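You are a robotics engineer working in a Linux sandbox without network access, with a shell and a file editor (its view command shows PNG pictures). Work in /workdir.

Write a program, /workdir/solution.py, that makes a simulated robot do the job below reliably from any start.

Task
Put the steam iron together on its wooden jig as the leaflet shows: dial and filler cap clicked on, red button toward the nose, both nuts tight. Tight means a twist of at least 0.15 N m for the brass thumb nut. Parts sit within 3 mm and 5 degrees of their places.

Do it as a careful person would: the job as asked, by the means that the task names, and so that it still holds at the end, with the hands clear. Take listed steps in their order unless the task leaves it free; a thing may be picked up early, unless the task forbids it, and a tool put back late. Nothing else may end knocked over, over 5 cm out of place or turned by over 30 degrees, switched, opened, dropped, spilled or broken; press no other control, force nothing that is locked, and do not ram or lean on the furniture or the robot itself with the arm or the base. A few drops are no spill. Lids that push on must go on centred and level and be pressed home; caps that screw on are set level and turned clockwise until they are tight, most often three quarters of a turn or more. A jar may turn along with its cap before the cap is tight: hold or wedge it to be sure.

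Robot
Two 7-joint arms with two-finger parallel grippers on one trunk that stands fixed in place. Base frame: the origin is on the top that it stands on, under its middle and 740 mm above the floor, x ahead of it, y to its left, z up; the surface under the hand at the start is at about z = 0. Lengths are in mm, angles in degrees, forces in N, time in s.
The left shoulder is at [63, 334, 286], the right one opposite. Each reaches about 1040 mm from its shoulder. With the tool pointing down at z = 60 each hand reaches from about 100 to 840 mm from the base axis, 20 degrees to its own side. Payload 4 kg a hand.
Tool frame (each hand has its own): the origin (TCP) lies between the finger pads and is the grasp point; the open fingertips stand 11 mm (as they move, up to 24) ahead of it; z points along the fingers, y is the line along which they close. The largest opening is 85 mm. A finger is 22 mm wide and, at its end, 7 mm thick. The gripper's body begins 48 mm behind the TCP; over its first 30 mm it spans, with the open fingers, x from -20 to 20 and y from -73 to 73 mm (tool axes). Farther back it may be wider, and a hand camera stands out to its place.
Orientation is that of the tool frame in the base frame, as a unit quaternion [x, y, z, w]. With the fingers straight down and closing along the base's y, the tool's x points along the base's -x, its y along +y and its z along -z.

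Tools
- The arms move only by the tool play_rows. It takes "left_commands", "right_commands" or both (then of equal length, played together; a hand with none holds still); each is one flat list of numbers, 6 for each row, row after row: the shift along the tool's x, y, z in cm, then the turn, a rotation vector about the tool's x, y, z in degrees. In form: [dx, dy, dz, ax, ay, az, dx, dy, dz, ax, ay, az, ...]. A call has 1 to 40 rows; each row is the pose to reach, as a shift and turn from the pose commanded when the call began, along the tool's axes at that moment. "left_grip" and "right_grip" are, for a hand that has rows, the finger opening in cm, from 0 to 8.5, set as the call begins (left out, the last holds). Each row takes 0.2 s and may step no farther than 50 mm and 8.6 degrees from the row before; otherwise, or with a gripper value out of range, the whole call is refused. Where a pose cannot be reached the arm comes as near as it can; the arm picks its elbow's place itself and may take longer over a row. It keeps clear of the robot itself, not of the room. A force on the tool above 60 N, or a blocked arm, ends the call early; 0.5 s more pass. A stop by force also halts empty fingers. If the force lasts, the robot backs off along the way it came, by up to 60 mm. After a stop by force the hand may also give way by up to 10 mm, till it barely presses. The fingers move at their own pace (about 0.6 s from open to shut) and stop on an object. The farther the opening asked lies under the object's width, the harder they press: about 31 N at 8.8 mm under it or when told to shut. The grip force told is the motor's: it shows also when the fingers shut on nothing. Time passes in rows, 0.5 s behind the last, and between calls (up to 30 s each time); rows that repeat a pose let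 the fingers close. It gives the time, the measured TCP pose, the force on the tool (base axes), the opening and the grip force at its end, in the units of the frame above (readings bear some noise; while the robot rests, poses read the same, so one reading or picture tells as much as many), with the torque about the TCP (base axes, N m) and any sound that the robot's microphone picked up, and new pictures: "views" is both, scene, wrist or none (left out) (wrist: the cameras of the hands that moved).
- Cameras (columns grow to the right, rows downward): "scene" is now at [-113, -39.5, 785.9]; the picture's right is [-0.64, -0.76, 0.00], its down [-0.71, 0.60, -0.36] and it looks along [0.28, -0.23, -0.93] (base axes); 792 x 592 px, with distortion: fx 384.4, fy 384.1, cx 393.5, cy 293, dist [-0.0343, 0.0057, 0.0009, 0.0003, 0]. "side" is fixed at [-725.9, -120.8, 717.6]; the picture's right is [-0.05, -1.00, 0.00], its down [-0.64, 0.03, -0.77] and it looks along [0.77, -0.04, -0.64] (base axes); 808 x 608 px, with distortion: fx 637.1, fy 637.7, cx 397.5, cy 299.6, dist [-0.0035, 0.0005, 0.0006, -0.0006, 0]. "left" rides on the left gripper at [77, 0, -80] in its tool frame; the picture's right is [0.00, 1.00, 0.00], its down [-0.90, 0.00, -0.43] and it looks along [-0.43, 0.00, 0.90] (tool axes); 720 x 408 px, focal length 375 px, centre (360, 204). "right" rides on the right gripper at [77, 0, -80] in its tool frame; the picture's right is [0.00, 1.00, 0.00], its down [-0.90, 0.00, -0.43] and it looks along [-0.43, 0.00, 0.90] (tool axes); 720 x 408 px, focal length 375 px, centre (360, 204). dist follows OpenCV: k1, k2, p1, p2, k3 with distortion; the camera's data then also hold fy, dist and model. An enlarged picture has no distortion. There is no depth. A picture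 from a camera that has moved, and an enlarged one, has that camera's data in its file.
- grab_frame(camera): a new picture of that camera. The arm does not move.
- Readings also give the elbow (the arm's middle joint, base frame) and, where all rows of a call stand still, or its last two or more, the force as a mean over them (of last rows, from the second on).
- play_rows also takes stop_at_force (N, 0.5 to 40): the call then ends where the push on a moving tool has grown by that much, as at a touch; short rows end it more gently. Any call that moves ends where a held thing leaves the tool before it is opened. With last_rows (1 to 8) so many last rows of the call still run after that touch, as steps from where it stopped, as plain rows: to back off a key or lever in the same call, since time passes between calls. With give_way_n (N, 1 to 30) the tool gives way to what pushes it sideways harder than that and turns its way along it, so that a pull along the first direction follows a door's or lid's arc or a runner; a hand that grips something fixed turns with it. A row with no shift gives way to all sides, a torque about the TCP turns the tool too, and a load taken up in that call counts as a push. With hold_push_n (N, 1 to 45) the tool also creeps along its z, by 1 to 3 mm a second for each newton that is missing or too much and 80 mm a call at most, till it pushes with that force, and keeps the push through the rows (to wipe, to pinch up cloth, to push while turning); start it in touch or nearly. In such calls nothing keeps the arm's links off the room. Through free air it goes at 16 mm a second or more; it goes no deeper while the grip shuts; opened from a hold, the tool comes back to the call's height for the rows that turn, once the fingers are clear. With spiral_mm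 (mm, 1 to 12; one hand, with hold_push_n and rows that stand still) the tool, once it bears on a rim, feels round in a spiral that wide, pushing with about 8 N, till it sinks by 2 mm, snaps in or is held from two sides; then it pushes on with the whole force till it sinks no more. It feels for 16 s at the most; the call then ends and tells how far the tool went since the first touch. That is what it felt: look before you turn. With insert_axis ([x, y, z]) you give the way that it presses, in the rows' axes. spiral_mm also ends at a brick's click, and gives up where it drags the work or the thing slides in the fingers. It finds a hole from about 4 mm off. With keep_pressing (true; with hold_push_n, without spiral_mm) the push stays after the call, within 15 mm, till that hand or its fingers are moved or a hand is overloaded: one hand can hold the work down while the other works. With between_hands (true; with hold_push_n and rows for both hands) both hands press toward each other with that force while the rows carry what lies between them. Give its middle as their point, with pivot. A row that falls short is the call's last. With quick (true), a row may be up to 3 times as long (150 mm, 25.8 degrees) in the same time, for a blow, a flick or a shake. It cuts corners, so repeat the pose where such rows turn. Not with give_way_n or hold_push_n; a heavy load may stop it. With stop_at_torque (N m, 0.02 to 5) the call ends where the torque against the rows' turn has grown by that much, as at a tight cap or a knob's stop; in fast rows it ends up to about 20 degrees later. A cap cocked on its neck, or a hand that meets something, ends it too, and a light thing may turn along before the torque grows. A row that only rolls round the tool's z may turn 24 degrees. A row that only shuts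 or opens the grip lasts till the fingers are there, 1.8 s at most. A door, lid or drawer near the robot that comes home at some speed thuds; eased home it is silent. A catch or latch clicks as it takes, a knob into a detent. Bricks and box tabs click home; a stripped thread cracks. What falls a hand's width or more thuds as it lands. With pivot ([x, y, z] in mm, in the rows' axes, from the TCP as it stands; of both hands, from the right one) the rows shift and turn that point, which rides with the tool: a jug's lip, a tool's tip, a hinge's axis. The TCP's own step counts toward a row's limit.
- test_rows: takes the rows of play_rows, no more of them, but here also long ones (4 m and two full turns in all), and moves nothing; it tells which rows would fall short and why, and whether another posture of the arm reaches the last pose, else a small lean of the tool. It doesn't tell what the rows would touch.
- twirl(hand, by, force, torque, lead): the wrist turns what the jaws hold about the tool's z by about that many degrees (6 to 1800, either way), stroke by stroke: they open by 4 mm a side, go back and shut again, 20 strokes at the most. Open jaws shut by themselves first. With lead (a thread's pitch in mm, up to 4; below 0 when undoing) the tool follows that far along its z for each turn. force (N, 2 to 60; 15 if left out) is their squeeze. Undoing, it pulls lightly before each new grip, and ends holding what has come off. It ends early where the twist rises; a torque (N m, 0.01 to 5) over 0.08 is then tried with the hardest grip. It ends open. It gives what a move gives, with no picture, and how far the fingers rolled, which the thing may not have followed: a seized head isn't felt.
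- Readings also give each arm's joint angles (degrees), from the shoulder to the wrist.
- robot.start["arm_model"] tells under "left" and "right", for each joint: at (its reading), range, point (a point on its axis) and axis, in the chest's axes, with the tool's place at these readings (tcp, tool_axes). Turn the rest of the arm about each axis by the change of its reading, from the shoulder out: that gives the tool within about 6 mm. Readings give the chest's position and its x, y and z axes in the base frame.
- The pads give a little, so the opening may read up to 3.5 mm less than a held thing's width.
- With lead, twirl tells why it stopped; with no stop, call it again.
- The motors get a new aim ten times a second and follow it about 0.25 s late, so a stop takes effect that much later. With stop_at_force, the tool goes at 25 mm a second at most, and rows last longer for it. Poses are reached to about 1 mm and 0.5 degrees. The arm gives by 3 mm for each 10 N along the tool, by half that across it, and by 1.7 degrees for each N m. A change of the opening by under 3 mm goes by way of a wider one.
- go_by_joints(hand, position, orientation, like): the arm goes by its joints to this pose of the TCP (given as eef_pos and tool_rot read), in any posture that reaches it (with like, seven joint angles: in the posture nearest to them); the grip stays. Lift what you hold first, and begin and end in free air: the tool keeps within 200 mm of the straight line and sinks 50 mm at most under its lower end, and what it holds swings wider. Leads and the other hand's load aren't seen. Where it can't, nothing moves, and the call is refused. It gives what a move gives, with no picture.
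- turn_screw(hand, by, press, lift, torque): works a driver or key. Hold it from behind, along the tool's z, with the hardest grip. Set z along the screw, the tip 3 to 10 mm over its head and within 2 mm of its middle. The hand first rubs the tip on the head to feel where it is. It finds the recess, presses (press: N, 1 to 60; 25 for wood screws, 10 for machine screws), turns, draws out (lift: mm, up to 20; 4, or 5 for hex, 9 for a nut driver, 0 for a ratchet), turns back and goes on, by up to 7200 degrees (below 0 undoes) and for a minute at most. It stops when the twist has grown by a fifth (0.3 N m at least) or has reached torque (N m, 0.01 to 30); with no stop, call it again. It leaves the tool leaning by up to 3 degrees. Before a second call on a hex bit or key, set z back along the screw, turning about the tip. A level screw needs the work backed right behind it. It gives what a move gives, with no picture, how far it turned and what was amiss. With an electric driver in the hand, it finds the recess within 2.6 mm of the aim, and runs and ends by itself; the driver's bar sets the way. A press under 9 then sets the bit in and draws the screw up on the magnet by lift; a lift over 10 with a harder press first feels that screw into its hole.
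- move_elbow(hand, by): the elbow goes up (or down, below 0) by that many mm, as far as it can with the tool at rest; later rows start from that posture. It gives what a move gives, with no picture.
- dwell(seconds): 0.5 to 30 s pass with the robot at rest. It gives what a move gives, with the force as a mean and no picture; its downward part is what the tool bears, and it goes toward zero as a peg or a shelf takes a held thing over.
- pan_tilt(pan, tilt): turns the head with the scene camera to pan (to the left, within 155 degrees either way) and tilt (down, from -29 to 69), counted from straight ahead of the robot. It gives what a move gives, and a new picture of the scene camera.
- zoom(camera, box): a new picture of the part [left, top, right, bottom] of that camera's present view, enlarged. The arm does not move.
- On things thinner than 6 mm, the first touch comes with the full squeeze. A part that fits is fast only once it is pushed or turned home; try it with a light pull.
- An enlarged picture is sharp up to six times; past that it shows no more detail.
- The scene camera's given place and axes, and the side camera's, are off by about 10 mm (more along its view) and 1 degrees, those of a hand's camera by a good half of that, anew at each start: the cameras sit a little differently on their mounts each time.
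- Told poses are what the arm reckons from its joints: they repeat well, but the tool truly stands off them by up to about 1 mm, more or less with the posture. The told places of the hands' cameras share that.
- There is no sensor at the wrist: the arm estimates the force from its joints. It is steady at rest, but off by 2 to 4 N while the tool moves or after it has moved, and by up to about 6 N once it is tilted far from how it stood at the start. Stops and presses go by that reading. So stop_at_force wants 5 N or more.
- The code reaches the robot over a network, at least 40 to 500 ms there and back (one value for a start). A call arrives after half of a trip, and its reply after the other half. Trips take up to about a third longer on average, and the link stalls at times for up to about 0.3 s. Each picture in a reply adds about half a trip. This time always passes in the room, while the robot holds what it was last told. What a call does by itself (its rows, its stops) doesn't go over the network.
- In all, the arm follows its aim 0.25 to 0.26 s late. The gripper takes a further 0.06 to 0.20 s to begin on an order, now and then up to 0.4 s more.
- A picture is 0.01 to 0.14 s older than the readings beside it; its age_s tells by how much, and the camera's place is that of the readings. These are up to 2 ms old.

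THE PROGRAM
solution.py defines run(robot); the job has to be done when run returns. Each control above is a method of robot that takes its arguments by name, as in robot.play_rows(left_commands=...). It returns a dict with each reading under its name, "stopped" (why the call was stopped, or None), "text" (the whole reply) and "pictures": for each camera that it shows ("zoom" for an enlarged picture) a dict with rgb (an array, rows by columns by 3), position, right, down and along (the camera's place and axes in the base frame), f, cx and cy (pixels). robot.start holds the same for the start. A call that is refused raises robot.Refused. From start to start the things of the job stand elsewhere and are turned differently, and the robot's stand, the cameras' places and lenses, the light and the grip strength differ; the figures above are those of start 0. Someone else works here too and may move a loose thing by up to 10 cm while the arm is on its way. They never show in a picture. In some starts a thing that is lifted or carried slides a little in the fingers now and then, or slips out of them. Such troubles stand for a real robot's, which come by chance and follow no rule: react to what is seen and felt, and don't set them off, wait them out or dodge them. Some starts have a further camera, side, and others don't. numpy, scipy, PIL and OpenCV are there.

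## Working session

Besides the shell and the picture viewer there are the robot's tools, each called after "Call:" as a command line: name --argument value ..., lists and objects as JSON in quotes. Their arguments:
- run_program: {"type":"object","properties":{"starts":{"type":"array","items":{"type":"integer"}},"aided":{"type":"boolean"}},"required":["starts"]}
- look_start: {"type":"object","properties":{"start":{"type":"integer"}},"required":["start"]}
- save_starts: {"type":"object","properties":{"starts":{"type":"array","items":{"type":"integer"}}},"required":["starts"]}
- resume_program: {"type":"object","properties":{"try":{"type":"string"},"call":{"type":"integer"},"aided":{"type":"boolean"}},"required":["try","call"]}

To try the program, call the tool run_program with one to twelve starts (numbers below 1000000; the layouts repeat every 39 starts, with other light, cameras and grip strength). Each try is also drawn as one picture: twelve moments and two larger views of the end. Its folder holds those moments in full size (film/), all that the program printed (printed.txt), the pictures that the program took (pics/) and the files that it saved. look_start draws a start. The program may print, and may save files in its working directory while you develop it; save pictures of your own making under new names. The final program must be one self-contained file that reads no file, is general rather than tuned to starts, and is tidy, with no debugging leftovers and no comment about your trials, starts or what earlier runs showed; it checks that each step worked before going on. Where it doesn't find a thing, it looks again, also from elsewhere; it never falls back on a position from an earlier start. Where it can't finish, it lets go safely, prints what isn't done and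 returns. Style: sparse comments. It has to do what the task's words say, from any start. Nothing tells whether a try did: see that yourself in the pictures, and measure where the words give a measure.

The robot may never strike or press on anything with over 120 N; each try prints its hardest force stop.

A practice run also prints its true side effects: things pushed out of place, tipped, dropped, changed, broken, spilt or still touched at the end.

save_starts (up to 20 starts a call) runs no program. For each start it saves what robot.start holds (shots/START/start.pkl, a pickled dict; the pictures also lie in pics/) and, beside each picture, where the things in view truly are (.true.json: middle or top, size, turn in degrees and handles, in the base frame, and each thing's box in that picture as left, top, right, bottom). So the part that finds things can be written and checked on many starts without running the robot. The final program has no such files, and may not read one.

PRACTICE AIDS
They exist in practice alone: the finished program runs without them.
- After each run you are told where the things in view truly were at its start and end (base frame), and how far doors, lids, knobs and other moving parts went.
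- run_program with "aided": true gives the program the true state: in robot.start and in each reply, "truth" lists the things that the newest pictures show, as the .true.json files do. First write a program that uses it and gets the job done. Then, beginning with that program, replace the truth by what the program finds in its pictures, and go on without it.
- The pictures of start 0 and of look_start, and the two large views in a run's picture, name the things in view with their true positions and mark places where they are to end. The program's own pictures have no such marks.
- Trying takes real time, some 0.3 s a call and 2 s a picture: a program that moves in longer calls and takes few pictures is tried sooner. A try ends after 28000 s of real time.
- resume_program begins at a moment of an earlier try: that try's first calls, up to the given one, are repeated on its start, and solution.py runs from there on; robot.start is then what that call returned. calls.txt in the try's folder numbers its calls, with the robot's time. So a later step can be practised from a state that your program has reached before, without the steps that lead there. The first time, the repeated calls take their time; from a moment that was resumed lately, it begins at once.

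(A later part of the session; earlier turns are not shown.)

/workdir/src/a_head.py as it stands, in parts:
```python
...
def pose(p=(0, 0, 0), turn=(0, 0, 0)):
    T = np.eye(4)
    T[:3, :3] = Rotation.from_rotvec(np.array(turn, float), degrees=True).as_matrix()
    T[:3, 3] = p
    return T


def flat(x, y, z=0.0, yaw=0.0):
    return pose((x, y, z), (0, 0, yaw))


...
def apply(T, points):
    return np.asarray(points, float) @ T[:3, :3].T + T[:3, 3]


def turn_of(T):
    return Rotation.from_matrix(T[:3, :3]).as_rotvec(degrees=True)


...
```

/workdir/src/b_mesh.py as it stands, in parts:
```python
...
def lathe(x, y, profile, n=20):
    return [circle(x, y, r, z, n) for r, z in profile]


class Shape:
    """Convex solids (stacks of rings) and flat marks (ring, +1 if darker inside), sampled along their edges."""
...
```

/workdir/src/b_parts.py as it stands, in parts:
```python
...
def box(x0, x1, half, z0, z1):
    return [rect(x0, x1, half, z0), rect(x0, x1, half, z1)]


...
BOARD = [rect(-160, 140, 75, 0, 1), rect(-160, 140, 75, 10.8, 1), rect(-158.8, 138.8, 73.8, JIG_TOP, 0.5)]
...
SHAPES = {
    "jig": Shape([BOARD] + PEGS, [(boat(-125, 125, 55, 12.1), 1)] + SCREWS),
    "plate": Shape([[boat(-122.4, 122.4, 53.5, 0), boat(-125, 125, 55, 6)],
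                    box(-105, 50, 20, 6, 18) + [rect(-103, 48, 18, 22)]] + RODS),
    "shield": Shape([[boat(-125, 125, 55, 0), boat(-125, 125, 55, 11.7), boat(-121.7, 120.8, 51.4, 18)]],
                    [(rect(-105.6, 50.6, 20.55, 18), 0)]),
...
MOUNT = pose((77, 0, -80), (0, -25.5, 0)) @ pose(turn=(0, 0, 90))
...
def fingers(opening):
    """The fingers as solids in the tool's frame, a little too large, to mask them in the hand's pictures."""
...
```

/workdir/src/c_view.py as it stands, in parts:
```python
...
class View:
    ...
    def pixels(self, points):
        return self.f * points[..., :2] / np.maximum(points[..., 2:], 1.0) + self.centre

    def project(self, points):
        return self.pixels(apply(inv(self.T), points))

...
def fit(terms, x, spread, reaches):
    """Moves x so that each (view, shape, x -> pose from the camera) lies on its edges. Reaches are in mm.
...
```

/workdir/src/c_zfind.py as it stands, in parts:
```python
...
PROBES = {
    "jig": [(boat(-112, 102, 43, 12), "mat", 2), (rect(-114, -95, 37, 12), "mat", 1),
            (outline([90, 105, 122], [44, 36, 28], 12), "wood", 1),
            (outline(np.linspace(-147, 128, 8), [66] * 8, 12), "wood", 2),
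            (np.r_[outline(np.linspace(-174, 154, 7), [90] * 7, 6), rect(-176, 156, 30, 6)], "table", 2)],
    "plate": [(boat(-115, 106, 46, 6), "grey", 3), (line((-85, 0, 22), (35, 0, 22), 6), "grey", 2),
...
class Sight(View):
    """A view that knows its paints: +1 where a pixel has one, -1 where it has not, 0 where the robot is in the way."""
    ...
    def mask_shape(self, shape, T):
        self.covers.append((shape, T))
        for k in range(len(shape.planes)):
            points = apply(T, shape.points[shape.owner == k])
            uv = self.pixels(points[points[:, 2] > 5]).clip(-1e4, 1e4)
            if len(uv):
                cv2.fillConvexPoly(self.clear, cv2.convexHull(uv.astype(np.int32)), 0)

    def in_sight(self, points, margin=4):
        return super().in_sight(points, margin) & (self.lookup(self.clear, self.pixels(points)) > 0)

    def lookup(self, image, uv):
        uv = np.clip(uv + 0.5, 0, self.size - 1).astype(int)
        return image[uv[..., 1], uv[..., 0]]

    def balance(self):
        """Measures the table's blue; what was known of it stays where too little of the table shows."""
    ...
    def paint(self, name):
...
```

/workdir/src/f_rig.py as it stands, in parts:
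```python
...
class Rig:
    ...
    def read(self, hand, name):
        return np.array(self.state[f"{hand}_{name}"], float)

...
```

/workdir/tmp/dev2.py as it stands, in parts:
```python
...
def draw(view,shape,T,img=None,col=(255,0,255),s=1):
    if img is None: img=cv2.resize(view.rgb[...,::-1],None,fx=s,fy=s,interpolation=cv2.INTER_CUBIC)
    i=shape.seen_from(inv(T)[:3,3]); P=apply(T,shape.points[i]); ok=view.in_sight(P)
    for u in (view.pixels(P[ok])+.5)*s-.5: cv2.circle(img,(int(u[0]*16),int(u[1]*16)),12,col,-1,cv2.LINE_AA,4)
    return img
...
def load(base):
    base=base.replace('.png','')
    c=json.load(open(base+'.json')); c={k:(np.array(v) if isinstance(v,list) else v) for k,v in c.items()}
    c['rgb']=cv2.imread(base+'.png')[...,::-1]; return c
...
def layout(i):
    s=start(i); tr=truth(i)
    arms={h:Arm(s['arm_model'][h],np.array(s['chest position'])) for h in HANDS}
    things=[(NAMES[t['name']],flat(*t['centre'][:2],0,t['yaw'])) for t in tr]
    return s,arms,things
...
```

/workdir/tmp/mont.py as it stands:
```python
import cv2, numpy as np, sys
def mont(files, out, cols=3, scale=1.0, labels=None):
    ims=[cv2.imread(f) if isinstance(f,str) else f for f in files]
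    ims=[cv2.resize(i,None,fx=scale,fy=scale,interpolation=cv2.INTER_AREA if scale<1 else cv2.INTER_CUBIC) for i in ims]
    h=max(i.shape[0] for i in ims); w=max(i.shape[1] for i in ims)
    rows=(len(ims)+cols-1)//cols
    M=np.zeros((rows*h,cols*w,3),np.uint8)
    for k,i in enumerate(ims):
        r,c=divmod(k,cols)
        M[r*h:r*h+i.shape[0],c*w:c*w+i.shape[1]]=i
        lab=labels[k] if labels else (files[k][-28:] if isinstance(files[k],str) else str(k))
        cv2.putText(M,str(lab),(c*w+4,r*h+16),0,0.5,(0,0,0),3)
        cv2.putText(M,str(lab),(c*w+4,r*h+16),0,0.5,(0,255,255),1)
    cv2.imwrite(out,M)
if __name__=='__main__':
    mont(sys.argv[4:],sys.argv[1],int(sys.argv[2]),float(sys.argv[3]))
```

View /workdir/tmp/m1.png

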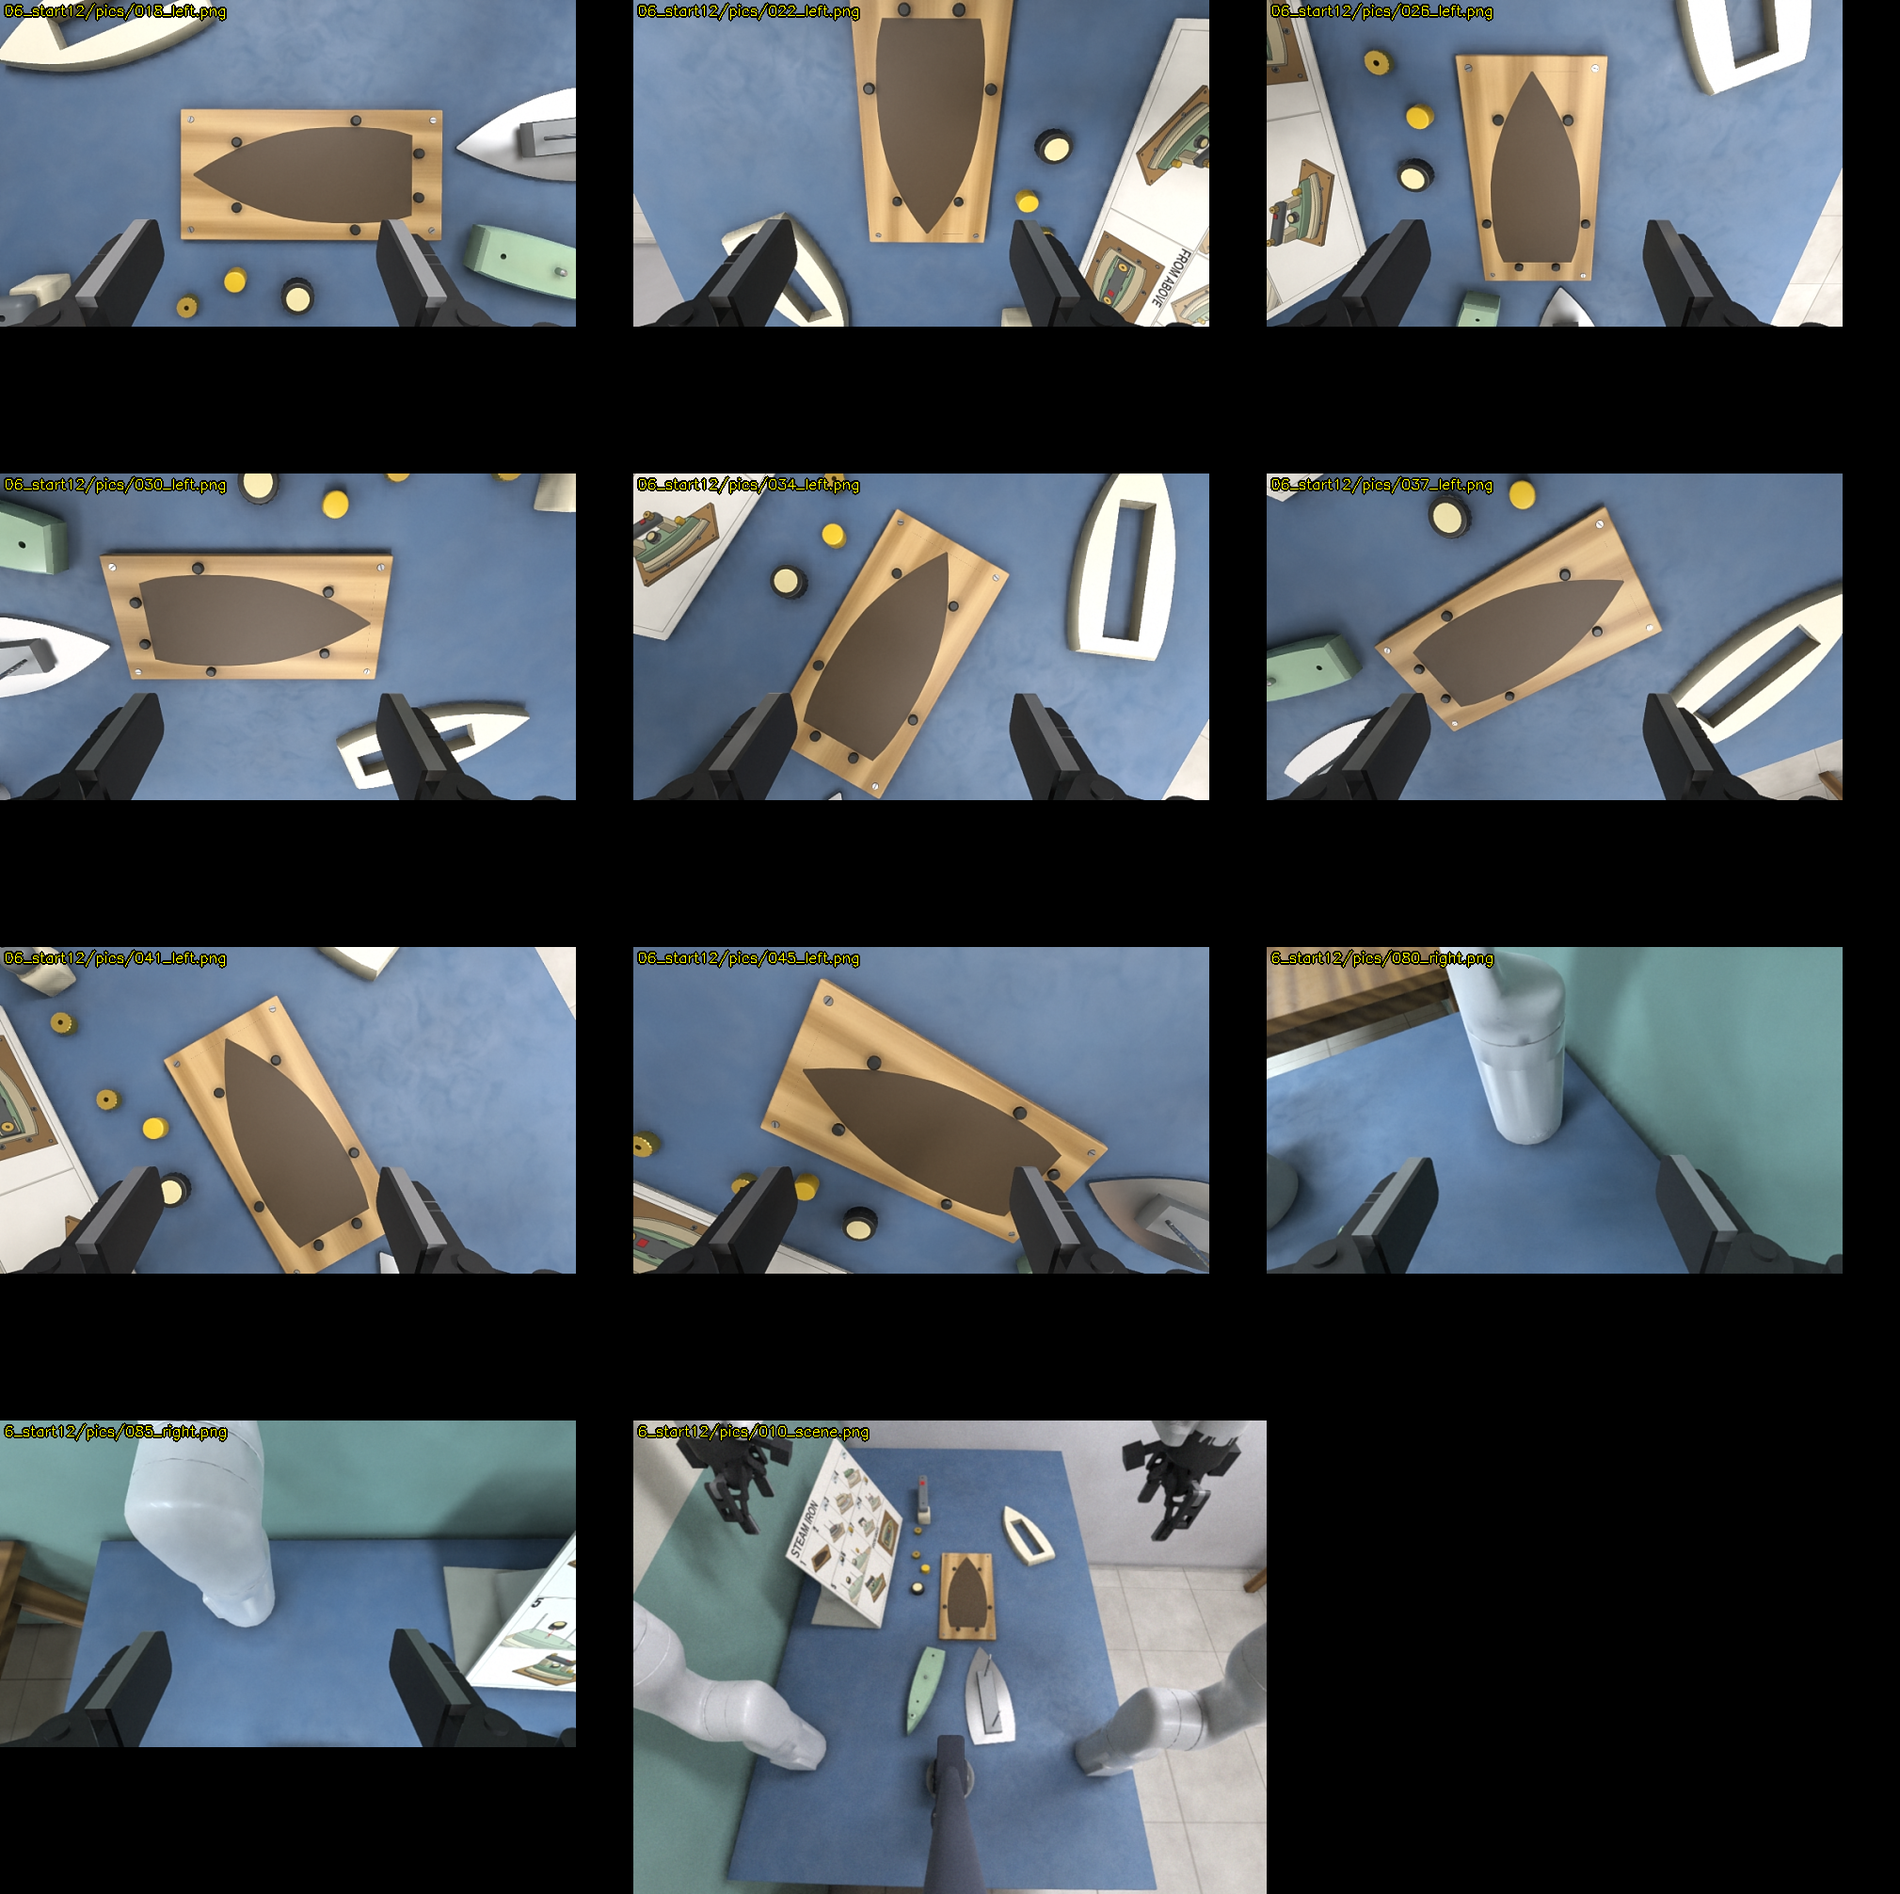

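```bash
cd /workdir && cat >> tmp/dev2.py <<'E'
def wsight(png,opening=85,lens=np.eye(4),blue=None):
    s=Sight(load(png) if isinstance(png,str) else png,blue); s.camera='left'; s.T=s.told@lens
    s.mask_shape(fingers(opening),inv(MOUNT@lens)); s.balance(); return s
def fit6(s,shape,T0,reaches=(12,8,5,3,2,1.5),spread=[10,10,10,3,3,3]):
    st=inv(s.T)@T0
    x,sh,n,se=fit([(s,shape,lambda x:st@pose(x[:3],x[3:]))],np.zeros(6),spread,reaches)
    return st@pose(x[:3],x[3:]),sh,n,se
E
cat > tmp/t6.py <<'E'
exec(open('/workdir/tmp/dev2.py').read())
J=flat(510.5,-40.3,0,-.2)
for cam in ('left','right'):
  S=[];F=[]
  for f in sorted(glob.glob(f'runs/006_start12/pics/0[1-7]*_{cam}.png')):
    s=wsight(f); T,sh,n,se=fit6(s,SHAPES['jig'],J); S.append(s);F.append(T); s.paint('mat')
    o=[]
    for g in (0,3):
        t=s.lookup(s.maps['tones'],s.pixels(apply(T,PROBES['jig'][g][0])))[s.in_sight(apply(T,PROBES['jig'][g][0]))]
        o.append(np.percentile(t,[10,90],axis=0).T.ravel())
    print(f[-12:],s.blue.round(),round(sh,2),n,*o,json.load(open(f[:-3]+'json')).get('age_s'))
  corners=BOARD[1]
  def misses(x):
    seen=[apply(s.told@pose(x[:3],x[3:6])@T,corners) for s,T in zip(S,F)]
    return np.r_[np.ravel(seen-apply(flat(x[6],x[7],0,x[8]),corners)),x[:3]/30,x[3:6]/5]
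  b=least_squares(misses,np.r_[np.zeros(6),510,-40,0],loss='soft_l1',f_scale=.5); print(b.x)
  for s,T in zip(S,F):
    E=inv(flat(b.x[6],b.x[7],0,b.x[8]))@s.told@pose(b.x[:3],b.x[3:6])@T; print('  ',E[:3,3],turn_of(E))
E
python tmp/t6.py; head -c 600 runs/006_start4/printed.txt; sed -n 1,12p runs/006_start4/calls.txt
```

```text
018_left.png [105. 127. 157.] 0.93 643 [-0.4  -0.18  0.67  0.77  0.01  0.03] [0.1  0.38 0.55 1.04 0.01 0.1 ] 0.03
022_left.png [112. 135. 165.] 0.96 613 [-0.49 -0.28  0.66  0.81  0.01  0.03] [-0.03  0.24  0.81  1.05  0.05  0.11] 0.043
026_left.png [121. 143. 170.] 0.95 705 [-0.52 -0.3   0.62  0.73  0.01  0.03] [-0.13  0.32  0.5   1.    0.02  0.11] 0.032
030_left.png [110. 133. 164.] 0.85 706 [-0.34 -0.09  0.61  0.66  0.    0.01] [0.11 0.42 0.54 0.93 0.02 0.07] 0.033
034_left.png [109. 132. 162.] 0.95 599 [-0.56 -0.24  0.67  0.8   0.01  0.03] [-0.08  0.38  0.56  1.06  0.02  0.11] 0.042
037_left.png [104. 126. 152.] 0.85 642 [-0.34 -0.1   0.59  0.65 -0.    0.01] [0.1  0.54 0.48 0.92 0.01 0.07] 0.029
041_left.png [122. 145. 174.] 0.93 649 [-0.56 -0.29  0.63  0.74  0.01  0.03] [-0.08  0.28  0.72  1.01  0.04  0.1 ] 0.043
045_left.png [104. 126. 155.] 0.78 615 [-0.59 -0.39  0.8   0.88  0.03  0.05] [-0.17  0.26  0.64  1.1   0.03  0.12] 0.047
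[  7.87   1.93  -3.55   0.16  -0.07   0.59 508.53 -40.85  -0.82]
   [ 0.31 -0.25 -0.04] [-0.4   0.06  0.  ]
   [-0.04  0.14  0.39] [-0.11 -0.02  0.02]
   [-0.86 -0.15 -0.74] [-0.35  0.01  0.08]
   [-0.06  0.04  0.54] [ 0.09 -0.11  0.02]
   [ 0.19  0.14 -0.  ] [-0.15  0.17  0.03]
   [ 0.03 -0.64 -1.16] [-0.33  0.6  -0.35]
   [ 0.22 -0.12  0.01] [-0.34  0.01  0.04]
   [-0.21  0.03  0.18] [-0.25  0.08  0.01]
52_right.png [106. 140. 180.] 0.95 661 [-0.45 -0.24  0.7   0.79  0.01  0.03] [0.   0.35 0.71 1.08 0.03 0.1 ] 0.019
56_right.png [111. 144. 183.] 0.97 700 [-0.46 -0.25  0.67  0.82  0.01  0.03] [0.03 0.27 0.6  1.05 0.02 0.1 ] 0.035
60_right.png [127. 161. 198.] 0.96 698 [-0.5  -0.32  0.59  0.71  0.01  0.02] [-0.12  0.37  0.47  0.98  0.01  0.1 ] 0.038
64_right.png [105. 138. 178.] 0.81 692 [-0.59 -0.41  0.82  0.89  0.03  0.04] [-0.05  0.23  0.68  1.11  0.03  0.11] 0.019
67_right.png [115. 149. 190.] 0.96 698 [-0.37 -0.2   0.64  0.73  0.01  0.02] [0.03 0.33 0.63 1.02 0.03 0.1 ] 0.026
71_right.png [125. 160. 199.] 0.95 682 [-0.46 -0.26  0.6   0.7   0.    0.02] [-0.08  0.26  0.58  0.99  0.02  0.09] 0.024
75_right.png [107. 139. 176.] 0.95 669 [-0.42 -0.17  0.65  0.75  0.01  0.03] [0.05 0.38 0.6  1.03 0.02 0.1 ] 0.042
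[  1.6    5.14  -0.35  -0.28   0.68   0.56 510.59 -40.49  -0.15]
   [ 0.19 -0.13  0.03] [-0.23  0.    0.  ]
   [-0.08  0.01  0.26] [-0.13 -0.2   0.01]
   [-0.09  0.15 -0.47] [-0.33  0.05  0.01]
   [ 0.09 -0.08  0.03] [-0.18 -0.04 -0.01]
   [ 0.02 -0.15 -0.18] [-0.23 -0.12 -0.  ]
   [-0.03  0.06  0.14] [-0.21 -0.13  0.01]
   [ 0.01 -0.13  0.16] [-0.22 -0.05 -0.02]
[7]   posture off right [14.6 -0.6 14.6  0.6  0.  -0.2 -0.1]
Traceback (most recent call last):
  File "solution.py", line 1047, in run
    b.survey(); log('parks',b.parks,'walls',b.walls,rig.state['clock'])
    ~~~~~~~~^^
  File "solution.py", line 964, in survey
    self.park(hand, [(EZ, 280.0)])
    ~~~~~~~~~^^^^^^^^^^^^^^^^^^^^^
  File "solution.py", line 927, in park
    self1 1.7 s pan_tilt
2 4.2 s pan_tilt
3 6.0 s go_by_joints
4 7.8 s go_by_joints
5 10.3 s go_by_joints
6 12.7 s go_by_joints
7 15.0 s go_by_joints
```

```bash
cd /workdir && cat > tmp/t7.py <<'E'
exec(open('/workdir/tmp/dev2.py').read())
ims=[]
BAR=Shape([box(-110,72,26,95,120),lathe(0,0,[(52,0),(52,50)]),lathe(60,330,[(46,0),(46,156)]),lathe(60,-330,[(46,0),(46,156)])],(),3)
for i,cam in ((12,'side'),(4,'side'),(12,'scene'),(23,'side')):
    s,arms,things=layout(i)
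    v=Sight(s['pictures'][cam]); told=v.T
    terms=[(v,SHAPES[k],(lambda T:lambda x:inv(told@pose(x[:3],x[3:]))@T)(T)) for k,T in things if k!='leaflet']
    x,sh,n,se=fit(terms,np.zeros(6),[10,10,10,1,1,1],(40,30,20,12,8,5,4)); print(x,sh,se)
    v.T=told@pose(x[:3],x[3:])
    im=draw(v,BAR,inv(v.T),s=4)
    for c in ([0,0,80],[60,330,80] if i!=4 else [60,-330,80]):
        u=(v.project(np.array([c],float))[0]*4).astype(int); P=cv2.copyMakeBorder(im,400,400,400,400,0)
        ims.append(P[u[1]+100:u[1]+700,u[0]+100:u[0]+700].copy())
mont(ims,'tmp/m1.png',4,.8)
E
python tmp/t7.py
```

```text
[-0.03 -7.13 -8.53 -0.24 -0.44 -0.18] 0.8765873015873016 [0.77 0.84 0.35 0.04 0.04 0.03]
[-84.46  33.86  40.18   0.74   4.28   0.35] 0.4074662430500397 [0.69 1.1  0.6  0.06 0.04 0.03]
[-2.11 33.08  5.05  0.79 -0.56 -0.91] 0.6414141414141414 [1.38 1.12 0.66 0.07 0.09 0.06]
[-2.95  4.06  2.64 -0.23  0.1   0.16] 0.8650824070525105 [0.82 0.72 0.32 0.04 0.04 0.03]
```

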